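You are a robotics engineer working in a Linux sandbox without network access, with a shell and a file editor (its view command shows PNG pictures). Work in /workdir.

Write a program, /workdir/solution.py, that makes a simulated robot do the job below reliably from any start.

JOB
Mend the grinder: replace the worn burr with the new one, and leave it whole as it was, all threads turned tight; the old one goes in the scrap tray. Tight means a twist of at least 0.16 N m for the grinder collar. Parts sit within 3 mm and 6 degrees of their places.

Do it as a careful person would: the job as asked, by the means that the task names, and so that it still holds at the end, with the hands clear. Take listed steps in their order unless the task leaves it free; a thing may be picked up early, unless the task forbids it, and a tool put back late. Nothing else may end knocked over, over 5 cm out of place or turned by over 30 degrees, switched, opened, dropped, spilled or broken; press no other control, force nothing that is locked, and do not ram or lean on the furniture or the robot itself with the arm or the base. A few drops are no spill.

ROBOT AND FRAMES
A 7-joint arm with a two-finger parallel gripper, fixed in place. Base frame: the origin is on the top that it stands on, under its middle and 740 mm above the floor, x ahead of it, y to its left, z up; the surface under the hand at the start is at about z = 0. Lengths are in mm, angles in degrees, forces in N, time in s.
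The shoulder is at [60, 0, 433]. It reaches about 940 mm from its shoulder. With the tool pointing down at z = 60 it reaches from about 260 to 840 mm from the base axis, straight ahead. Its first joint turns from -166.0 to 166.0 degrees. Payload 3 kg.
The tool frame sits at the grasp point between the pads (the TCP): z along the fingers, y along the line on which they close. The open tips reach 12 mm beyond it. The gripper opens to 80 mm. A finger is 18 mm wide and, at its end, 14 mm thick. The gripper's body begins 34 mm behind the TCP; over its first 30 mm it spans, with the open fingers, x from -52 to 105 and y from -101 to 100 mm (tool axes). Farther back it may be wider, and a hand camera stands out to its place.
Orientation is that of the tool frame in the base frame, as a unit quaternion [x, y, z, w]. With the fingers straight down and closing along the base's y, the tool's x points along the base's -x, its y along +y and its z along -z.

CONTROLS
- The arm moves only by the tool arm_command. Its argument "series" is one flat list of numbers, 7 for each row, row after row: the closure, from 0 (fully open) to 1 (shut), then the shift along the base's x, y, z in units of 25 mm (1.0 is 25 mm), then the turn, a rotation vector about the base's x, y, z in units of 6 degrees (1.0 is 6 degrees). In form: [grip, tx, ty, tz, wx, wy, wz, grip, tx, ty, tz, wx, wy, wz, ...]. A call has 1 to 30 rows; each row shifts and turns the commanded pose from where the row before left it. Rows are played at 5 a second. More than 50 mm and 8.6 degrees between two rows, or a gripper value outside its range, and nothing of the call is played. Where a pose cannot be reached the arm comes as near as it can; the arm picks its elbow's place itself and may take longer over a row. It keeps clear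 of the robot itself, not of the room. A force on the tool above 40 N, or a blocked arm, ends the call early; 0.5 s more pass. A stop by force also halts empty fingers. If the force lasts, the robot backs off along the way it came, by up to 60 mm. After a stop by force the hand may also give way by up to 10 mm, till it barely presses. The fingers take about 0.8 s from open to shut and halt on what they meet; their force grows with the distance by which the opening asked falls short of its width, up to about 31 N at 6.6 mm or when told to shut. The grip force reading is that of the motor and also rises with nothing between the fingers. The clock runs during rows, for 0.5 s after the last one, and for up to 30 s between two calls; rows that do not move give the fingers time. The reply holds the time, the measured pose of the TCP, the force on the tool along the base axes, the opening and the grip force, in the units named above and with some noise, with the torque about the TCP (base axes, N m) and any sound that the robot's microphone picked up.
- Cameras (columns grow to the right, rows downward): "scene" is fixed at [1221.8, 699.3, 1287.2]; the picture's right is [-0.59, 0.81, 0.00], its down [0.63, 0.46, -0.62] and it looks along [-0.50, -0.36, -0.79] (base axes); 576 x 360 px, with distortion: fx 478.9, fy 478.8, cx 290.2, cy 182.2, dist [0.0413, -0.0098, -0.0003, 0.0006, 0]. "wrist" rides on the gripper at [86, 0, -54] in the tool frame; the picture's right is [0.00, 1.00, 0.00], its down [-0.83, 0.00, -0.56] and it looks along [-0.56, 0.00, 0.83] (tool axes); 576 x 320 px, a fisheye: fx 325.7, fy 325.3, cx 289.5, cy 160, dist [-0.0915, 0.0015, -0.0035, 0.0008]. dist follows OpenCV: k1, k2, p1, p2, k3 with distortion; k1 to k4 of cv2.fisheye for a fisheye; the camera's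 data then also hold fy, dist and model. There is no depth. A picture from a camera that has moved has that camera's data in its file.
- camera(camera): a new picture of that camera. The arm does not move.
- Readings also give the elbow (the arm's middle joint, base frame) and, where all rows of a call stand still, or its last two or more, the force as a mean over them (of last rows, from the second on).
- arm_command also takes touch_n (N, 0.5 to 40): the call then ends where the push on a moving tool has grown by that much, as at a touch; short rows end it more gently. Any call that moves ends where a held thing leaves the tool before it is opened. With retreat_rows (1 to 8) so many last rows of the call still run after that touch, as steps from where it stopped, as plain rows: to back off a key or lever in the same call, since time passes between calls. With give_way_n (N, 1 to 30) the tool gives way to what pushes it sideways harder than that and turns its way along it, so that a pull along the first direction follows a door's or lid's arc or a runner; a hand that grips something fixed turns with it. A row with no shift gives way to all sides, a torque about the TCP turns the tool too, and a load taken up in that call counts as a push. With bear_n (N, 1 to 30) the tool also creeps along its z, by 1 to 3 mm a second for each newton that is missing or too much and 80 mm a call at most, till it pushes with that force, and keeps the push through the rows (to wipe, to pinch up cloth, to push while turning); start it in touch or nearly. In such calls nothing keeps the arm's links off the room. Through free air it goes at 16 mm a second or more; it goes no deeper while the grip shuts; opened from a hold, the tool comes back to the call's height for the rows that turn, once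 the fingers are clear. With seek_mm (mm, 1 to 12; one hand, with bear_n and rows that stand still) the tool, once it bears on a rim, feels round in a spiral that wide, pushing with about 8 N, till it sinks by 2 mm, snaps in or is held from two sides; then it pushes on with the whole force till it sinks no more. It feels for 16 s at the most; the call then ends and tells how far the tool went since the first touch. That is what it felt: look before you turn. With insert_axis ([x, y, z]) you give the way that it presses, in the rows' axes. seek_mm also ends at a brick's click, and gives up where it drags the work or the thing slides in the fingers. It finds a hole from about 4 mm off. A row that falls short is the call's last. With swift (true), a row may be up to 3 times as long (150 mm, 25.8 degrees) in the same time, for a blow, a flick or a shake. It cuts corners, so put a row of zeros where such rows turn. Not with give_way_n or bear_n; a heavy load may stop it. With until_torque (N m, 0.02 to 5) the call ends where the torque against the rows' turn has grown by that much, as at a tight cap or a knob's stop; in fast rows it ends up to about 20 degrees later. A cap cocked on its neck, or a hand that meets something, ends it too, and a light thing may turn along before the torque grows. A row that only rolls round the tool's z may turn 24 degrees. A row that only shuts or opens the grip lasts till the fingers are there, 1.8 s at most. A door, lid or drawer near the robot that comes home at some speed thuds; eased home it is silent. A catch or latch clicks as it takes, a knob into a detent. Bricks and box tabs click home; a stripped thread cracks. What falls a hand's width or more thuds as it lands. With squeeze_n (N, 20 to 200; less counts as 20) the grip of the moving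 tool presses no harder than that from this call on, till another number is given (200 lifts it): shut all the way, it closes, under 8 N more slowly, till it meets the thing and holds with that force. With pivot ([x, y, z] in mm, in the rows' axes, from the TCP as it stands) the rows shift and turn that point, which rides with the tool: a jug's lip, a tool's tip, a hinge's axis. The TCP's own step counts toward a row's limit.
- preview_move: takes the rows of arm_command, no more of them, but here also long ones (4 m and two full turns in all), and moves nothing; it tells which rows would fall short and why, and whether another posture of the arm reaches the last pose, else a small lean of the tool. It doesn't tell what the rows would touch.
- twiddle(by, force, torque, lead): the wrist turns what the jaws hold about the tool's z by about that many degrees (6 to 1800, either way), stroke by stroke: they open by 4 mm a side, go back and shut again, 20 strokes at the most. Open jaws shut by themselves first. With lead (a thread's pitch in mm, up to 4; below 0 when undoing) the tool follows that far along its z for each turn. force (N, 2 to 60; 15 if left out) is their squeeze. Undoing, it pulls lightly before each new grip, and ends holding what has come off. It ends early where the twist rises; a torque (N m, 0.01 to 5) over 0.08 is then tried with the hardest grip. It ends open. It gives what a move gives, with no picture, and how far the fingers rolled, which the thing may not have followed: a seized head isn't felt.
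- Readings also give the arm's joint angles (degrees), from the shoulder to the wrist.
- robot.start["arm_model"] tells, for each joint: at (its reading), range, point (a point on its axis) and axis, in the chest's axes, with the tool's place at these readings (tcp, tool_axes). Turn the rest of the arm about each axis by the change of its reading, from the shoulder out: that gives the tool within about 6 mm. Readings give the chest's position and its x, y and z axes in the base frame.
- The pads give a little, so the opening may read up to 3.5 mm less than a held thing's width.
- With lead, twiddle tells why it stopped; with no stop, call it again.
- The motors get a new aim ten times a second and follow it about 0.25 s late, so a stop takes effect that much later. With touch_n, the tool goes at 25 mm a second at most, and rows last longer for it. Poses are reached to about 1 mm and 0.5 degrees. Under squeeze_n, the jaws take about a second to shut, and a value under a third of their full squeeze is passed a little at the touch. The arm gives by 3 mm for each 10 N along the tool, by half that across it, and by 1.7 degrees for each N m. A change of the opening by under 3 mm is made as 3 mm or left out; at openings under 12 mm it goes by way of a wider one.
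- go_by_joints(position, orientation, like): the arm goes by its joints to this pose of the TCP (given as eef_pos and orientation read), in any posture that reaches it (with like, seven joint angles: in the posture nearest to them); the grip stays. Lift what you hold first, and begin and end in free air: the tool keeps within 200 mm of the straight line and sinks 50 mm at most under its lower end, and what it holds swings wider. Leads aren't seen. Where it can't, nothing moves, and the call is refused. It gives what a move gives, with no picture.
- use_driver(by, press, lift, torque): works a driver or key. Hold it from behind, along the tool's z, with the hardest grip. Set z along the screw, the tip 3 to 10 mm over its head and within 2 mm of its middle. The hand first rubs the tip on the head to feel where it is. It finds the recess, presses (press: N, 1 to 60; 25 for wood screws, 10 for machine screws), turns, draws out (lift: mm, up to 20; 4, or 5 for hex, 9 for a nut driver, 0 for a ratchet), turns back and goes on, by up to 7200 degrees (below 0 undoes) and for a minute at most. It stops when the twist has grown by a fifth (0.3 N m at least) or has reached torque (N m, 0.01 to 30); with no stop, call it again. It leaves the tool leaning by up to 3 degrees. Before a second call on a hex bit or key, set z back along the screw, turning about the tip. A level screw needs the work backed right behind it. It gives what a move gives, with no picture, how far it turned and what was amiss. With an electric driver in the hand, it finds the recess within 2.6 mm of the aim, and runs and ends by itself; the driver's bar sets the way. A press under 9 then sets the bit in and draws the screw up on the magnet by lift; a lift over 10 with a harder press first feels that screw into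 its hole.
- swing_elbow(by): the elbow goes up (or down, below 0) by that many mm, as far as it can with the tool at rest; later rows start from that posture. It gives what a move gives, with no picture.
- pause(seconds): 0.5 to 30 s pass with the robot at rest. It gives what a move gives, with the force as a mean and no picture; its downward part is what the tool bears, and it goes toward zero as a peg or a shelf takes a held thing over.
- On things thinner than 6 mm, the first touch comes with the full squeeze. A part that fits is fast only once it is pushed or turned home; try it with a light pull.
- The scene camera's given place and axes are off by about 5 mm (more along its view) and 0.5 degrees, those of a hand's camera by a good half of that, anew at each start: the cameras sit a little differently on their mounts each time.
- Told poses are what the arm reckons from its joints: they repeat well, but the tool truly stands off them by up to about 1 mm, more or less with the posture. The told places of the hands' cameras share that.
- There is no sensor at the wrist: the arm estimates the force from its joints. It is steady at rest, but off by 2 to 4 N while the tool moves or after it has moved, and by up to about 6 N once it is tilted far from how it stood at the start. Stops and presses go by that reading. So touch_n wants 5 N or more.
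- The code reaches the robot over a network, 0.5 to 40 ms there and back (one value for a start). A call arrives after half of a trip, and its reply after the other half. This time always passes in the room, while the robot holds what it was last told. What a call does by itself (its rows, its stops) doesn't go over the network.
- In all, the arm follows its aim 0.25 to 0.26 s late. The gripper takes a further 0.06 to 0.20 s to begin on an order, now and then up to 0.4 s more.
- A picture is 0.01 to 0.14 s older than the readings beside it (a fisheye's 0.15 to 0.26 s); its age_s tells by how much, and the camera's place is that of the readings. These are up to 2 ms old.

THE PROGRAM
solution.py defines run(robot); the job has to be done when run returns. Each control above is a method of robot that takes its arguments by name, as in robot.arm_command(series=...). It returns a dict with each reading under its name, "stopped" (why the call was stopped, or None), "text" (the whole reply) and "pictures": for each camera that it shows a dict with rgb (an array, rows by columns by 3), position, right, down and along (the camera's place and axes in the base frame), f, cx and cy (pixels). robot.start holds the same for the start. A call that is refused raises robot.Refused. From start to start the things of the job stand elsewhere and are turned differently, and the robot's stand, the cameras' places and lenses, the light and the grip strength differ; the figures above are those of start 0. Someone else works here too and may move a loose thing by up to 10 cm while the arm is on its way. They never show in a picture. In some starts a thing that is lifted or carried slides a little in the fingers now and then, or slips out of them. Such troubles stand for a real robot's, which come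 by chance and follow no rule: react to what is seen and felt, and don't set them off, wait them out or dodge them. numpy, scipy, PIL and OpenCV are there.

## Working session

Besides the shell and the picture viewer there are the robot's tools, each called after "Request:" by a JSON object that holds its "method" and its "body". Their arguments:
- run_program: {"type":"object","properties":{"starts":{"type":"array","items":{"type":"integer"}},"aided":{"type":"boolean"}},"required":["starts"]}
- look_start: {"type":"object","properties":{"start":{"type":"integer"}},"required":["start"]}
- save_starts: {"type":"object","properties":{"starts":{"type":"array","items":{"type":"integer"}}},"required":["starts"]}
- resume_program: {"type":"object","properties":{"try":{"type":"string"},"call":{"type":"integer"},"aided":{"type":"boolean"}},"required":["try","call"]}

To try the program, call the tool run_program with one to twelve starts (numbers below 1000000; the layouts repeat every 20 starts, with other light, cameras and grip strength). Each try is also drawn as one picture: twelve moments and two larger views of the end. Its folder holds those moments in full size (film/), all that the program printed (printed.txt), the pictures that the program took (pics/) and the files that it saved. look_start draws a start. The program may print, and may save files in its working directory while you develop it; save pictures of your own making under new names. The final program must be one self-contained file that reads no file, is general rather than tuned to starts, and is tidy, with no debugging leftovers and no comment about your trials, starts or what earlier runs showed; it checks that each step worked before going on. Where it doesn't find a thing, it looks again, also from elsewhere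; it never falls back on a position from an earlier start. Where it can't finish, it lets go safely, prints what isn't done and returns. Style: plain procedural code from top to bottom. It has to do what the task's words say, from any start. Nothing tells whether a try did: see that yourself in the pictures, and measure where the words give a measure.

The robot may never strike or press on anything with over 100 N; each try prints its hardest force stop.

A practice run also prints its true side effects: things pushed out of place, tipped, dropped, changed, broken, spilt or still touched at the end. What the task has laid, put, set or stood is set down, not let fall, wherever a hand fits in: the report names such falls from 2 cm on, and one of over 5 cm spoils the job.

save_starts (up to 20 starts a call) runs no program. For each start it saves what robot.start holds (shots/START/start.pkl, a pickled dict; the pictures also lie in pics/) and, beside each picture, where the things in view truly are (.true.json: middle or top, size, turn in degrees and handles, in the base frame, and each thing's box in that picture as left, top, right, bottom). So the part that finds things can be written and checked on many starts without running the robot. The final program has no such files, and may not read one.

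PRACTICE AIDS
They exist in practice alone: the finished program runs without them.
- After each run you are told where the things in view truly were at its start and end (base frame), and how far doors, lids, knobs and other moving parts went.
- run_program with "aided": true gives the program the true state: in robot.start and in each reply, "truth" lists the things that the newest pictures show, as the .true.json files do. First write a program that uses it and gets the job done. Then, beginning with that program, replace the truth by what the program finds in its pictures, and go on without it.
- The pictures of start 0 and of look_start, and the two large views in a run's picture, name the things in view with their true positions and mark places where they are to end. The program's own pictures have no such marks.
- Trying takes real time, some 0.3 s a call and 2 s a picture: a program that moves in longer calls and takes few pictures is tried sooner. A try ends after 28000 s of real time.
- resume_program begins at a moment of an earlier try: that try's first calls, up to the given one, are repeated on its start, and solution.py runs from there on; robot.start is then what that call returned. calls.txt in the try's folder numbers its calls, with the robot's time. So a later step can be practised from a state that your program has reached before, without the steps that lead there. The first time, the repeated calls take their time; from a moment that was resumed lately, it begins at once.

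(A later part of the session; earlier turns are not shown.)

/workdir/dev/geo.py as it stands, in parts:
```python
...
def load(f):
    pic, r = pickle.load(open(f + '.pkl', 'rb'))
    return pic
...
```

View /workdir/pics/t.png

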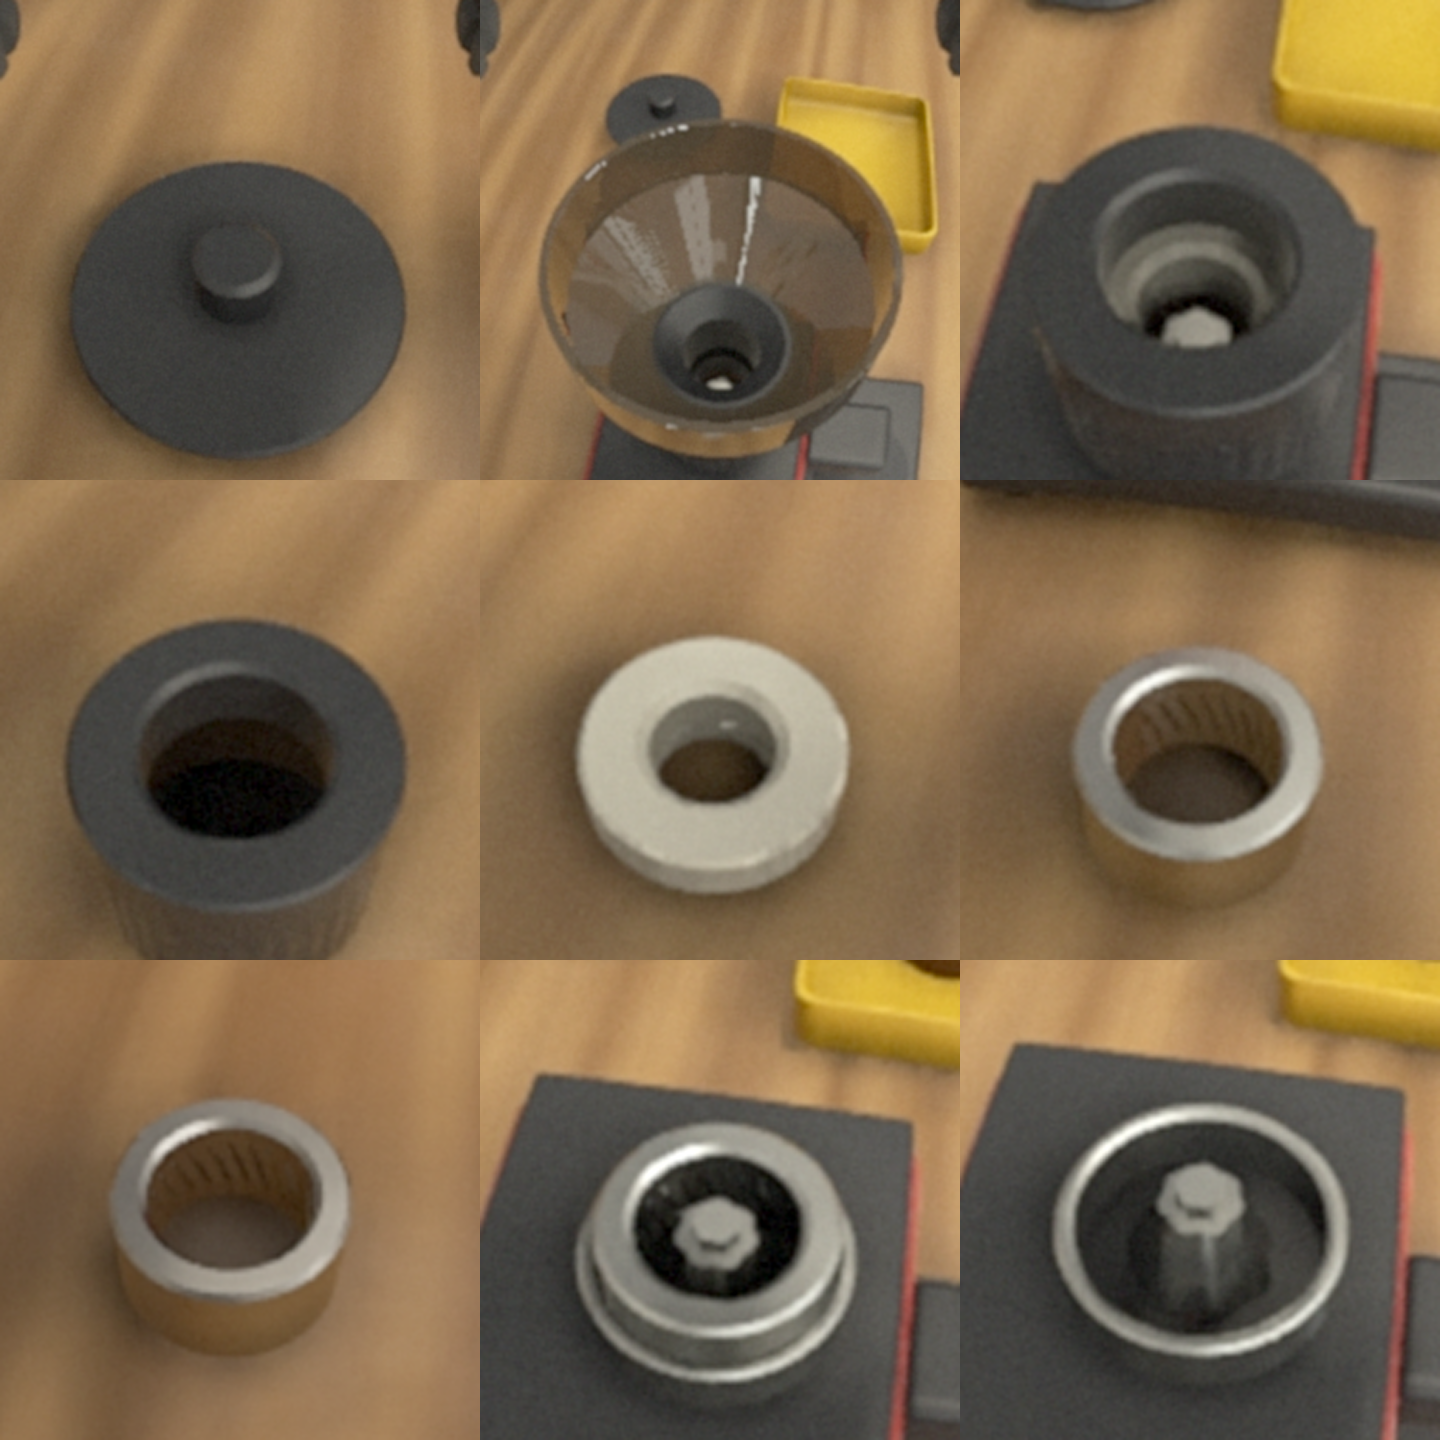

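View /workdir/pics/t2.png

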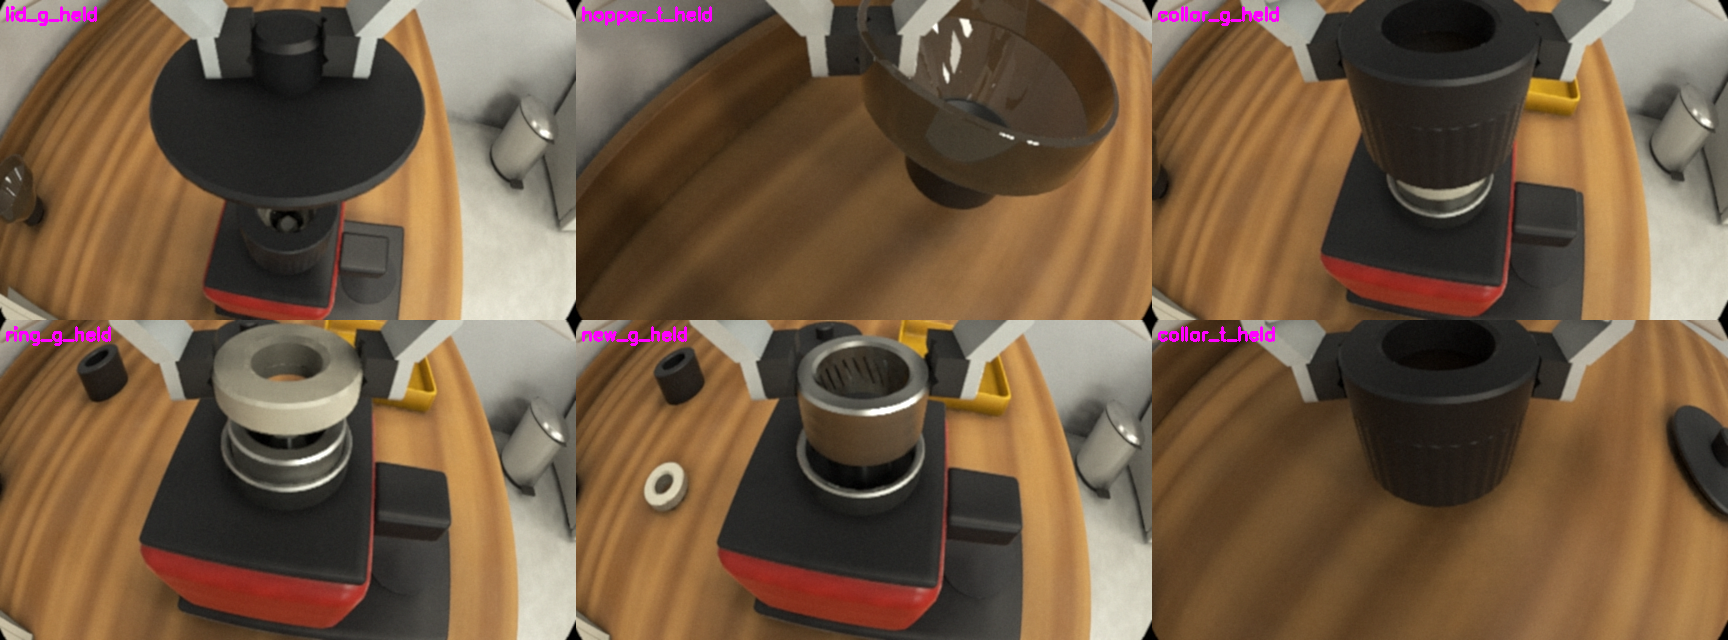

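```bash
cd /workdir; ls; ls dev; cat dev/lib.py; cat dev/geo.py; cat dev/tile.py
```

```text
dev
pics
runs
shots
solution.py
start0
e1.py
e10.py
e11.py
e12.py
e2.py
e3.py
e4.py
e5.py
e6.py
e7.py
e8.py
e9.py
geo.py
lib.py
mont.py
tile.py
v1.py
import numpy as np, cv2, pickle, time
from scipy.spatial.transform import Rotation as Rot
Z = np.array([0, 0, 1.])
DOWN = Rot.from_quat([0, 1, 0, 0])
S = {}
def note(r):
    S['r'] = r
    return r
def pos(): return np.array(S['r']['eef_pos'], float)
def rot(): return Rot.from_quat(S['r']['orientation'])
def azimuth(p): return np.degrees(np.arctan2(p[1], p[0] - 60))
def tool_rot(yaw, tilt=(0, 0)):
    return Rot.from_rotvec([tilt[0], tilt[1], 0], degrees=True) * Rot.from_euler('z', yaw, degrees=True) * DOWN
def sync():
    z = rot().apply(Z); ax = np.cross(-Z, z); n = np.linalg.norm(ax)
    tilt = ax[:2] / max(n, 1e-9) * np.degrees(np.arctan2(n, -z[2]))
    yaw = np.degrees((Rot.from_rotvec([*tilt, 0], degrees=True).inv() * rot() * DOWN.inv()).as_rotvec()[2])
    guess = azimuth(pos()) - S['r']['joint angles'][6]
    yaw += 360 * np.round((guess - yaw) / 360)
    S['aim'] = np.array([*pos(), yaw, *tilt])
def begin(robot, g=0):
    note(robot.start); S['g'] = g; sync()
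def brief(tag=''):
    r = S['r']
    R = rot().as_matrix()
    print(tag, 't', r['time'], 'p', r['eef_pos'], 'yaw %.1f' % np.degrees(np.arctan2(-R[1,0], -R[0,0])), 'tilt %.2f' % np.degrees(np.arccos(min(1,-R[2,2]))), 'F', r['contact_force'], 'T', r['ft_torque'], 'op', r['opening'], 'ff', r['finger_force'])
    extra=[l[:110] for l in r['text'].split('\n') if l.split(':')[0] not in ('time','eef_pos','orientation','contact_force','ft_torque','opening','finger_force','joint angles','elbow','chest position','chest axes',"joints allow a turn about the tool's z of",'mean force')]
    if extra: print('     ', extra)
def move(robot, p=None, yaw=None, tilt=None, opening=None, step=40, rstep=8, hold=0, **kw):
    if opening is not None: S['g'] = 1 - opening / 80
    a = S['aim'].copy(); b = a.copy()
    if p is not None: b[:3] = p
    if yaw is not None: b[3] = yaw; b[4:] = 0
    if tilt is not None: b[4:] = tilt
    n = max(1, int(np.ceil(max(np.linalg.norm((b - a)[:3]) / step, np.linalg.norm((b - a)[3:]) / rstep))))
    path = [a + (b - a) * i / n for i in range(n + 1)] + [b] * hold
    rows = [[S['g'], *((v - u)[:3] / 25), *((tool_rot(v[3], v[4:]) * tool_rot(u[3], u[4:]).inv()).as_rotvec(degrees=True) / 6)] for u, v in zip(path, path[1:])]
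    S['aim'] = b
    for i in range(0, len(rows), 30):
        r = note(robot.arm_command(series=[float(x) for row in rows[i:i+30] for x in row], **kw))
        if r['stopped'] or 'out of reach' in r['text'] or 'bear_n' in kw or 'give_way_n' in kw:
            sync(); break
    return r
def grip(robot, opening, n=1, **kw):
    S['g'] = 1 - opening / 80
    return note(robot.arm_command(series=[S['g'],0,0,0,0,0,0]*n, **kw))
def snap(robot, name, cam='wrist', show=()):
    r = robot.camera(camera=cam)
    pic = r['pictures'][cam]
    pickle.dump((pic, {k:v for k,v in r.items() if k!='pictures'}), open(name + '.pkl', 'wb'))
    cv2.imwrite(name + '.png', pic['rgb'][:, :, ::-1])
    for t in r.get('truth', []):
        if 'centre' in t and any(s in t['name'] for s in show): print('      *', name, t['name'], t['centre'], t['yaw'], t['tilt'], t['foot_top_z'])
    return pic
def look(robot, name, target, dist, yaw=0, show=()):
    R = tool_rot(yaw)
    p = np.array(target) - R.apply([-0.561, 0, 0.828]) * dist - R.apply([86, 0, -54])
    move(robot, p, yaw, hold=1)
    return snap(robot, name, show=show)
import numpy as np, cv2, pickle
from scipy.spatial.transform import Rotation as Rot
from scipy.optimize import least_squares
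from scipy.ndimage import map_coordinates
Z = np.array([0, 0, 1.])
def load(f):
    pic, r = pickle.load(open(f + '.pkl', 'rb'))
    return pic
def frame(pic, mount=np.zeros(6)):
    A = np.array([pic['right'], pic['down'], pic['along']], float)
    u, _, vt = np.linalg.svd(A); A = u @ vt
    return np.array(pic['position']) + mount[:3] @ A, Rot.from_rotvec(mount[3:6], degrees=True).as_matrix() @ A
def project(pic, P, mount=np.zeros(6)):
    c, A = frame(pic, mount)
    X = (np.asarray(P, float) - c) @ A.T
    k = pic['dist']
    if pic['model'] == 'fisheye':
        rho = np.maximum(np.hypot(X[..., 0], X[..., 1]), 1e-9)
        t = np.arctan2(rho, X[..., 2]); t2 = t * t
        s = t * (1 + t2 * (k[0] + t2 * (k[1] + t2 * (k[2] + t2 * k[3])))) / rho
        x, y = X[..., 0] * s, X[..., 1] * s
    else:
        x, y = X[..., 0] / X[..., 2], X[..., 1] / X[..., 2]
        r2 = x * x + y * y; s = 1 + r2 * (k[0] + r2 * (k[1] + r2 * k[4]))
        x, y = x * s + 2 * k[2] * x * y + k[3] * (r2 + 2 * x * x), y * s + k[2] * (r2 + 2 * y * y) + 2 * k[3] * x * y
    return np.stack([pic['f'] * x + pic['cx'], pic['fy'] * y + pic['cy']], -1)
def rectify(pic, x0, x1, y0, y1, z, res, mount=np.zeros(6)):
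    X, Y = np.meshgrid(np.arange(x0, x1, res), np.arange(y1, y0, -res))
    uv = project(pic, np.stack([X, Y, X * 0 + z], -1), mount).astype(np.float32)
    return cv2.remap(pic['rgb'], uv[..., 0], uv[..., 1], cv2.INTER_CUBIC)
def side(pic, G, w, z0, z1, res, mount=np.zeros(6)):
    c, A = frame(pic, mount); d = (c - G) * [1, 1, 0]; d /= np.linalg.norm(d); t = np.cross(Z, d)
    U, H = np.meshgrid(np.arange(-w, w, res), np.arange(z1, z0, -res))
    uv = project(pic, G + U[..., None] * t + H[..., None] * Z, mount).astype(np.float32)
    return cv2.remap(pic['rgb'], uv[..., 0], uv[..., 1], cv2.INTER_CUBIC)
import sys, cv2, numpy as np
# tile.py out cols scale [rot] files...
out, cols, scale, rot = sys.argv[1], int(sys.argv[2]), float(sys.argv[3]), int(sys.argv[4])
ims=[]
for f in sys.argv[5:]:
    im=cv2.imread(f)
    if rot: im=im[::-1,::-1]
    im=cv2.resize(im,None,fx=scale,fy=scale,interpolation=cv2.INTER_CUBIC)
    cv2.putText(im,f.split('/')[-1][:-4],(5,20),0,0.6,(255,0,255),2)
    ims.append(im)
h=max(i.shape[0] for i in ims); w=max(i.shape[1] for i in ims)
ims=[np.pad(i,((0,h-i.shape[0]),(0,w-i.shape[1]),(0,0))) for i in ims]
while len(ims)%cols: ims.append(np.zeros_like(ims[0]))
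cv2.imwrite(out,np.vstack([np.hstack(ims[i:i+cols]) for i in range(0,len(ims),cols)]))
```

```bash
cd /workdir; cat dev/e12.py; ls runs; ls runs/016_start48; cat shots/0/pics/000_scene.true.json | head -150
```

```text
def fetch(robot, name, B, zg, top, yaw, opening, cruise, side=0):
    off = tool_rot(yaw).apply([0, side, 0])
    move(robot, [*pos()[:2], max(cruise, pos()[2])]); move(robot, B + cruise*Z, yaw, opening=80)
    move(robot, B + (top+75)*Z, hold=2); snap(robot, name + '_look')
    move(robot, B + off + (top+25)*Z, opening=opening); move(robot, B + off + zg*Z, step=5, touch_n=7)
    grip(robot, 0); brief(name)
def carry(robot, name, P, zg, yaw, cruise, side=0, over=20, tests=()):
    off = tool_rot(yaw).apply([0, side, 0])
    move(robot, pos() + 20*Z, step=4, touch_n=15)
    move(robot, [*pos()[:2], cruise], step=20); move(robot, P + off + cruise*Z, yaw, step=25)
    move(robot, P + off + (zg+over)*Z, step=20, hold=2); snap(robot, name + '_held')
    for dx, dy in list(tests) + [(0,0)]:
        C = P + off + [dx, dy, 0]
        move(robot, C + (zg+over)*Z, step=10)
        r = move(robot, C + (zg-6)*Z, step=2, touch_n=6)
        print(name, (dx,dy), 'ends', (pos() - P - off - zg*Z).round(1).tolist(), r['contact_force'])
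        if (dx, dy) != (0,0): move(robot, pos()*[1,1,0] + (zg+over)*Z, step=5)
def leave(robot, name, P, top, opening):
    grip(robot, opening); move(robot, pos()*[1,1,0] + (top+25)*Z, step=10)
    move(robot, P + (top+75)*Z, opening=80, hold=2); snap(robot, name + '_left', show=[name.split('_')[0]])
def run(robot):
    begin(robot, 0)
    T = {t['name']: np.array(t['centre']) for t in robot.start['truth'] if 'centre' in t}
    G = T['hopper lid'] * [1,1,0]; B = T['new burr'] * [1,1,0]
    az = azimuth(G)
    move(robot, [*pos()[:2], 480]); move(robot, G + 480*Z, az)
    for k, y in enumerate([-90, 0, 90, 180]):
        move(robot, G + 480*Z, az + y, hold=2); snap(robot, f's{k}')
    for k, (y, h) in enumerate([(180, 330), (90, 295), (-90, 295), (0, 330)]):
        move(robot, G + h*Z, az + y, hold=2); snap(robot, f'c{k}')
    L, H, C, R, Tr = (np.array([*p, 0.]) for p in [(740,180),(450,440),(640,340),(500,270),(710,30)])
    fetch(robot, 'lid_g', G, 249, 253, 10, 50, 300); carry(robot, 'lid_t', L, 25, 10, 290); leave(robot, 'lid_t', L, 29, 50)
    fetch(robot, 'hopper_g', G, 224, 231, 10, 24, 300, 44.3); carry(robot, 'hopper_t', H, 81, 40, 270, 44.3); leave(robot, 'hopper_t', H, 88, 20)
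    fetch(robot, 'collar_g', G, 148, 156, 10, 80, 220)
    for i in range(2):
        note(robot.twiddle(by=-600, force=30, lead=-2)); brief('tw')
        if S['r']['opening'] < 60: break
    sync(); move(robot, G + 154*Z, 10, opening=80); grip(robot, 0)
    carry(robot, 'collar_t', C, 39, 30, 200); leave(robot, 'collar_t', C, 47, 80)
    fetch(robot, 'ring_g', G, 139, 140, 10, 70, 200); carry(robot, 'ring_t', R, 15, 20, 180); leave(robot, 'ring_t', R, 16, 70)
    fetch(robot, 'worn_g', G, 133.5, 129, 10, 70, 200); carry(robot, 'worn_t', Tr, 32.5, 0, 180); leave(robot, 'worn_t', Tr, 28, 60)
    move(robot, [*pos()[:2], 200]); move(robot, G + 194*Z, 10, hold=2); snap(robot, 'seat_g_look')
    fetch(robot, 'new_t', B, 28.5, 24, 10, 70, 190); carry(robot, 'new_g', G, 133.5, 10, 180, over=25)
    if pos()[2] > 135.5: return
    leave(robot, 'new_g', G, 129, 70)
    fetch(robot, 'ring_t', R, 15, 16, 20, 70, 190); carry(robot, 'ring_g', G, 139, 10, 180, over=15)
    if pos()[2] > 141: return
    leave(robot, 'ring_g', G, 140, 70)
    fetch(robot, 'collar_t', C, 39, 47, 30, 80, 200); carry(robot, 'collar_g', G, 154, 10, 210, over=35); leave(robot, 'collar_g', G, 162, 80)
    move(robot, G + 190*Z); move(robot, G + 152*Z, step=5, touch_n=7)
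    for i in range(3):
        note(robot.twiddle(by=1400, force=30, lead=2, torque=0.4)); brief('tw')
        if 'twist' in S['r']['text']: break
    sync(); move(robot, G + 231*Z, opening=80); move(robot, yaw=10, hold=2); snap(robot, 'collar_g_tight', show=['collar','body'])
    offs = [(1,0),(2,0),(3,0),(0,-1),(0,-2),(0,-3),(0,2)] if B[0] < 300 else []
    fetch(robot, 'hopper_t', H, 81, 88, 40, 24, 230, 44.3); carry(robot, 'hopper_g', G, 224, 10, 270, 44.3, over=22, tests=offs); leave(robot, 'hopper_g', G, 231, 20)
    fetch(robot, 'lid_t', L, 25, 29, 10, 50, 300); carry(robot, 'lid_g', G, 249, 10, 290, over=15, tests=offs); leave(robot, 'lid_g', G, 253, 50)
002_start1
003_start12
004_start18
005_start8
006_start8
007_start8
008_start8
009_start8
010_start8
011_start8
012_start8
013_start8
014_start8
015_start15
016_start28
016_start38
016_start48
016_start8
c0.pkl
c0.png
c1.pkl
c1.png
c2.pkl
c2.png
c3.pkl
c3.png
calls.txt
collar_g_held.pkl
collar_g_held.png
collar_g_left.pkl
collar_g_left.png
collar_g_look.pkl
collar_g_look.png
collar_g_tight.pkl
collar_g_tight.png
collar_t_held.pkl
collar_t_held.png
collar_t_left.pkl
collar_t_left.png
collar_t_look.pkl
collar_t_look.png
film
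film.png
hopper_g_held.pkl
hopper_g_held.png
hopper_g_left.pkl
hopper_g_left.png
hopper_g_look.pkl
hopper_g_look.png
hopper_t_held.pkl
hopper_t_held.png
hopper_t_left.pkl
hopper_t_left.png
hopper_t_look.pkl
hopper_t_look.png
lid_g_held.pkl
lid_g_held.png
lid_g_left.pkl
lid_g_left.png
lid_g_look.pkl
lid_g_look.png
lid_t_held.pkl
lid_t_held.png
lid_t_left.pkl
lid_t_left.png
lid_t_look.pkl
lid_t_look.png
new_g_held.pkl
new_g_held.png
new_g_left.pkl
new_g_left.png
new_t_look.pkl
new_t_look.png
pics
printed.txt
ring_g_held.pkl
ring_g_held.png
ring_g_left.pkl
ring_g_left.png
ring_g_look.pkl
ring_g_look.png
ring_t_held.pkl
ring_t_held.png
ring_t_left.pkl
ring_t_left.png
ring_t_look.pkl
ring_t_look.png
s0.pkl
s0.png
s1.pkl
s1.png
s2.pkl
s2.png
s3.pkl
s3.png
seat_g_look.pkl
seat_g_look.png
solution.py
worn_g_look.pkl
worn_g_look.png
worn_t_held.pkl
worn_t_held.png
worn_t_left.pkl
worn_t_left.png
{"time_s": 0.0, "things": [{"name": "new burr", "centre": [598.0, 260.0, 12.0], "size": [42.0, 42.0, 24.0], "yaw": 89.0, "tilt": 0, "foot_top_z": [0.0, 24.0], "box": [288, 235, 302, 250]}, {"name": "bean hopper", "centre": [470.0, 160.0, 187.0], "size": [92.0, 92.0, 88.0], "yaw": -180.0, "tilt": 0, "foot_top_z": [143.0, 231.0], "box": [278, 159, 310, 178]}, {"name": "hopper lid", "centre": [470.0, 160.0, 239.0], "size": [94.0, 94.0, 29.0], "yaw": -180.0, "tilt": 0, "foot_top_z": [224.0, 253.0], "box": [277, 143, 310, 168]}, {"name": "grinder collar", "centre": [470.0, 160.0, 133.0], "size": [58.0, 58.0, 47.0], "yaw": -180.0, "tilt": 0, "foot_top_z": [109.0, 156.0], "box": [284, 170, 303, 189]}, {"name": "scrap tray", "top": [240.0, 220.0, 4.0], "size": [134.0, 114.0], "yaw": -180.0}, {"name": "grinder body", "centre": [470.0, 188.0, 64.0], "size": [120.0, 175.0, 128.0], "yaw": -180.0, "tilt":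 0, "foot_top_z": [0.0, 128.0], "box": [268, 172, 332, 230]}, {"name": "scrap tray", "centre": [240.0, 220.0, 14.0], "size": [140.0, 120.0, 28.0], "yaw": -180.0, "tilt": 0, "foot_top_z": [0.0, 28.0], "box": [322, 142, 371, 186]}]}
```

```bash
cd /workdir; mkdir -p pics; R=runs/016_start48; python3 dev/tile.py pics/m1.png 3 1 1 $R/{s0,s1,s2,s3,c0,c1,lid_g_look,lid_t_held,lid_t_left,hopper_g_look,hopper_t_held,hopper_t_left}.png; python3 dev/tile.py pics/m2.png 3 1 1 $R/{collar_g_look,collar_t_held,collar_t_left,ring_g_look,ring_t_held,ring_t_left,worn_g_look,worn_t_held,worn_t_left,seat_g_look,new_t_look,new_g_held,new_g_left,ring_g_held,collar_g_held}.png
```

```text
(no output)
```

View /workdir/pics/m1.png

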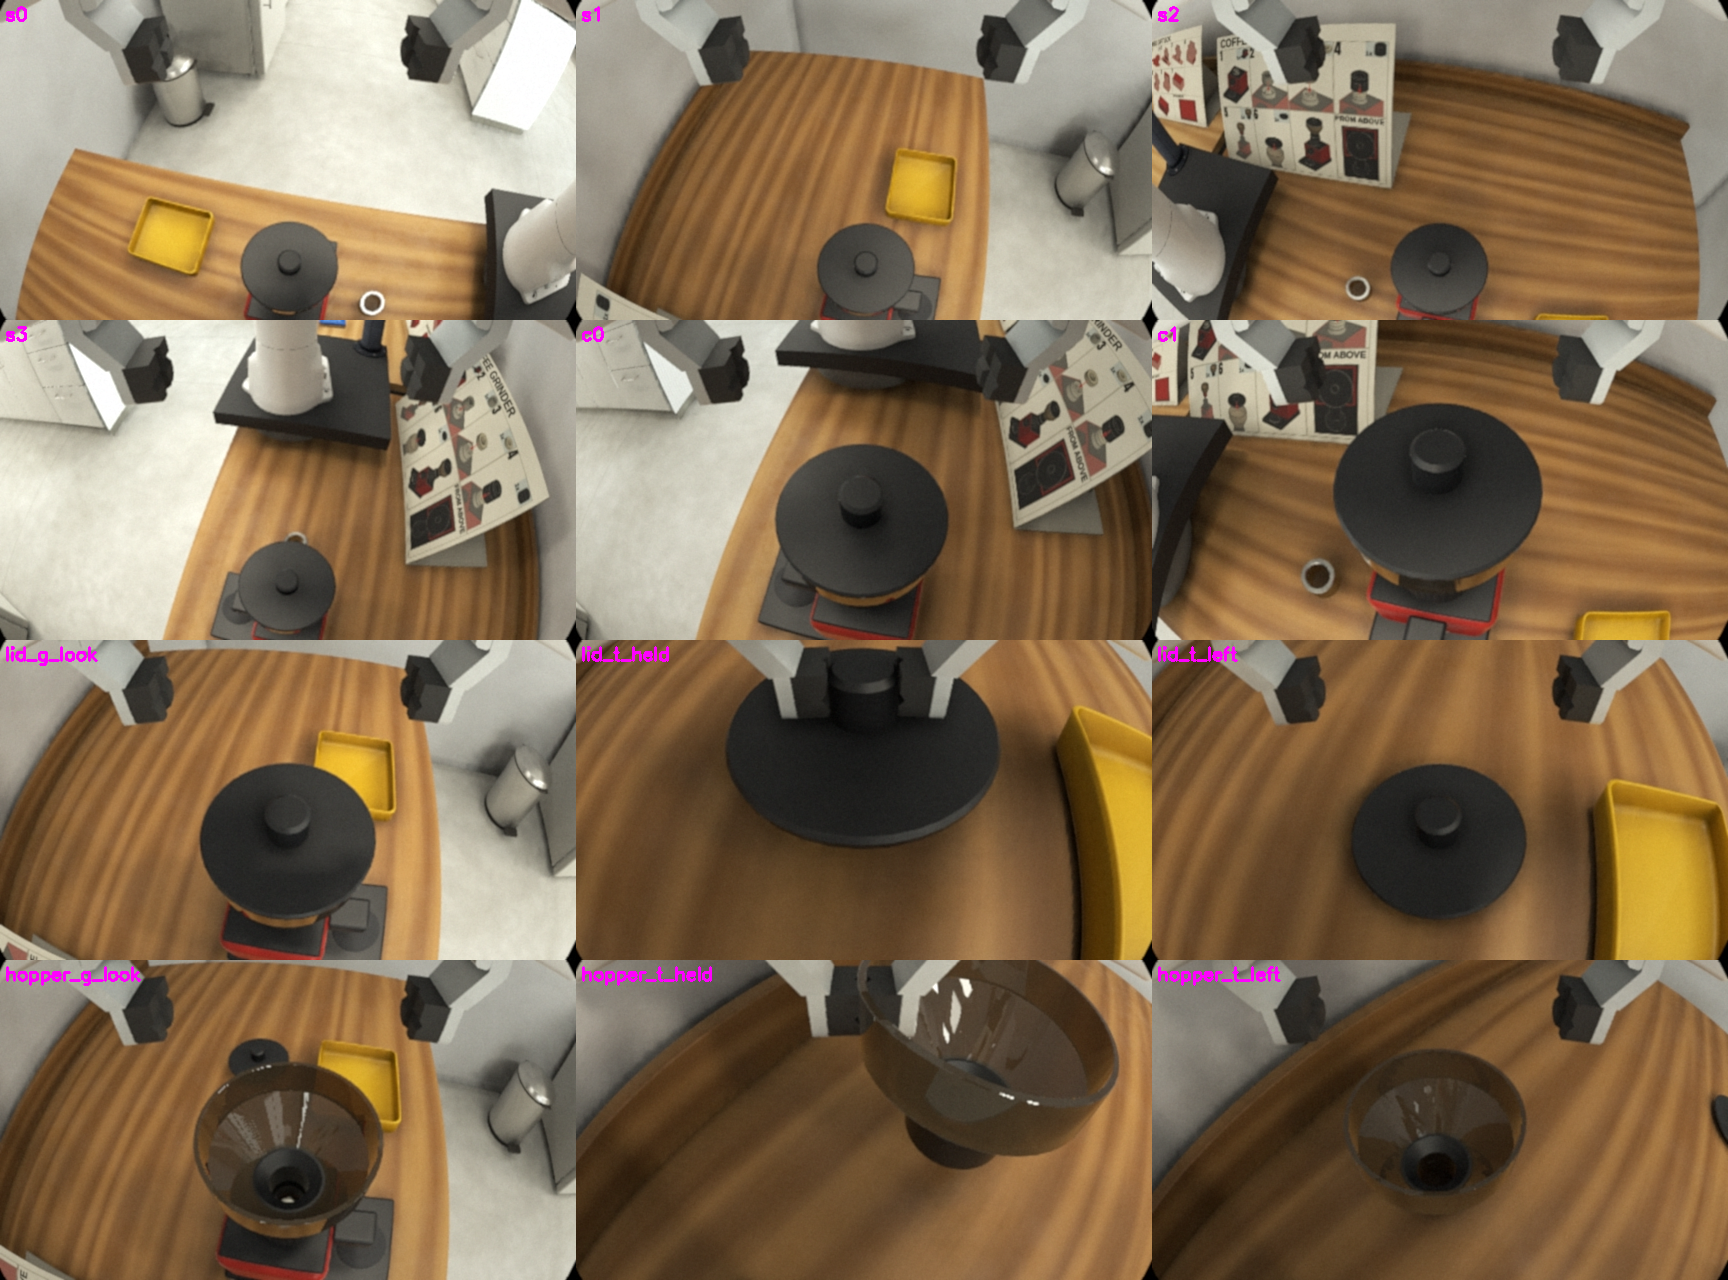

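View /workdir/pics/m2.png

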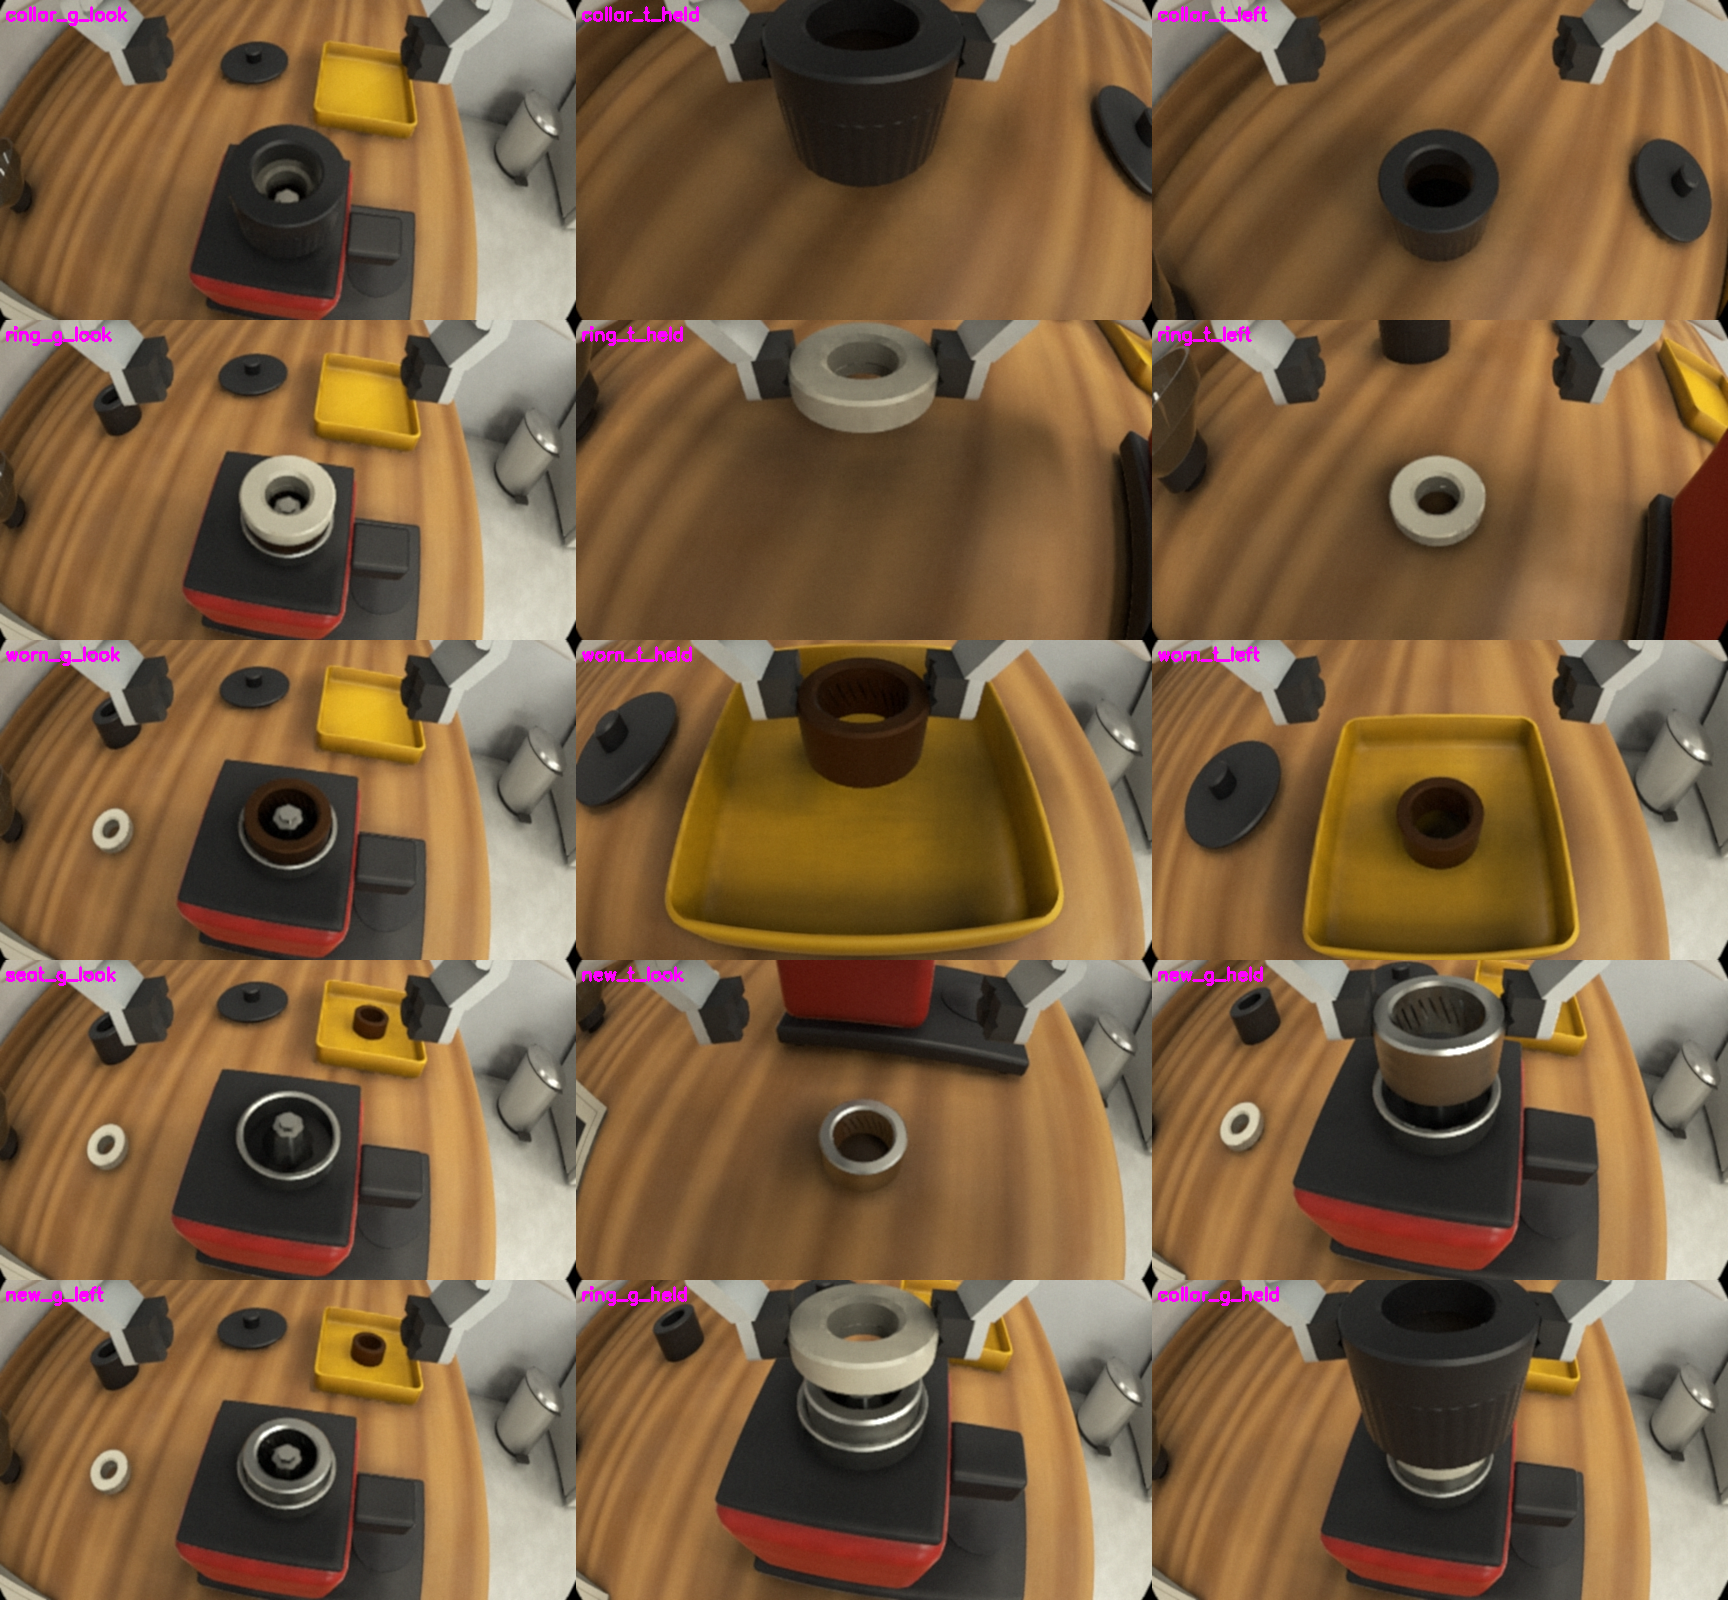

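```bash
cd /workdir; cat > dev/t1.py <<'EOF'
import json,glob,numpy as np,pickle
for s in range(20):
    T={}
    for f in glob.glob(f'shots/{s}/pics/*.true.json'):
        for t in json.load(open(f))['things']:
            if 'centre' in t: T[t['name']]=t
    st=pickle.load(open(f'shots/{s}/start.pkl','rb'))
    G=np.array(T['hopper lid']['centre'][:2]); y=np.radians(T['grinder body']['yaw']); R=np.array([[np.cos(y),-np.sin(y)],[np.sin(y),np.cos(y)]])
    loc=lambda n: ((np.array(T[n]['centre'][:2])-G)@R).round().tolist() if n in T else None
    print(s,G,T['grinder body']['yaw'],'burr',loc('new burr'),'tray',loc('scrap tray'),'robot',((-G)@R).round(),'eef',st['eef_pos'],[ (n,loc(n)) for n in T if n not in ('new burr','scrap tray','hopper lid','grinder body','bean hopper','grinder collar')])
EOF
python3 dev/t1.py; python3 - <<'EOF'
import pickle
pic,r=pickle.load(open('/workdir/runs/016_start48/c0.pkl','rb'))
print({k:v for k,v in pic.items() if k!='rgb'}); print(r)
st=pickle.load(open('/workdir/shots/0/start.pkl','rb')); print(st['arm_model'])
EOF
```

```text
0 [470. 160.] -180.0 burr [-128.0, -100.0] tray [230.0, -60.0] robot [470. 160.] eef [298.6, 242.8, 422.9] []
{'position': array([565.4, 109.2, 383. ]), 'right': array([ 0.2097, -0.9777,  0.0025]), 'down': array([-0.8077, -0.1718,  0.564 ]), 'along': array([-0.551 , -0.1203, -0.8257]), 'f': 325.7, 'cx': 289.5, 'cy': 160.0, 'fy': 325.3, 'dist': array([-0.0915,  0.0015, -0.0035,  0.0008]), 'model': 'fisheye', 'age_s': 0.208}
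{'stopped': None, 'text': 'taken', 'taken': '', 'truth': [{'name': 'new burr', 'centre': [347.0, 76.0, 12.0], 'size': [42.0, 42.0, 24.0], 'yaw': -59.0, 'tilt': 0, 'foot_top_z': [0.0, 24.0]}, {'name': 'bean hopper', 'centre': [480.0, 90.0, 187.0], 'size': [92.0, 92.0, 88.0], 'yaw': 0.0, 'tilt': 0, 'foot_top_z': [143.0, 231.0]}, {'name': 'hopper lid', 'centre': [480.0, 90.0, 239.0], 'size': [94.0, 94.0, 29.0], 'yaw': 0.0, 'tilt': 0, 'foot_top_z': [224.0, 253.0]}, {'name': 'grinder collar', 'centre': [480.0, 90.0, 133.0], 'size': [58.0, 58.0, 47.0], 'yaw': 0.0, 'tilt': 0, 'foot_top_z': [109.0, 156.0]}, {'name': 'scrap tray', 'top': [710.0, 30.0, 4.0], 'size': [134.0, 114.0], 'yaw': 0.0}, {'name': 'grinder body', 'centre': [480.0, 62.0, 64.0], 'size': [120.0, 175.0, 128.0], 'yaw': 0.0, 'tilt': 0, 'foot_top_z': [0.0, 128.0]}, {'name': 'scrap tray', 'centre': [710.0, 30.0, 14.0], 'size': [140.0, 120.0, 28.0], 'yaw': 0.0, 'tilt': 0, 'foot_top_z': [0.0, 28.0]}]}
{'at': [43.32, -37.36, 1.99, 154.84, 1.35, 62.61, 44.28], 'range': [[-164.0, 164.0], [-99.0, 99.0], [-164.0, 164.0], [6.0, 174.0], [-164.0, 164.0], [-33.0, 179.0], [-209.0, 119.0]], 'point': [[60.0, 0.0, 0.0], [60.0, 0.0, 0.0], [-79.5, -131.6, 251.2], [-33.8, -84.5, 301.2], [236.0, 181.3, 197.1], [236.0, 181.3, 197.1], [298.9, 242.6, 90.0]], 'axis': [[0.0, 0.0, 1.0], [-0.6861, 0.7275, 0.0], [-0.4414, -0.4163, 0.7949], [-0.7058, 0.7081, -0.0211], [0.6351, 0.6193, -0.4617], [-0.6982, 0.7159, -0.0002], [-0.0011, -0.0014, -1.0]], 'slides': [False, False, False, False, False, False, False], 'tcp': [298.7, 242.4, -10.0], 'tool_axes': [[-1.0, -0.0001, 0.0012], [-0.0001, 1.0, -0.0014], [-0.0011, -0.0014, -1.0]]}Traceback (most recent call last):
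  File "/workdir/dev/t1.py", line 8, in <module>
    G=np.array(T['hopper lid']['centre'][:2]); y=np.radians(T['grinder body']['yaw']); R=np.array([[np.cos(y),-np.sin(y)],[np.sin(y),np.cos(y)]])
                                                            ~^^^^^^^^^^^^^^^^
KeyError: 'grinder body'
```

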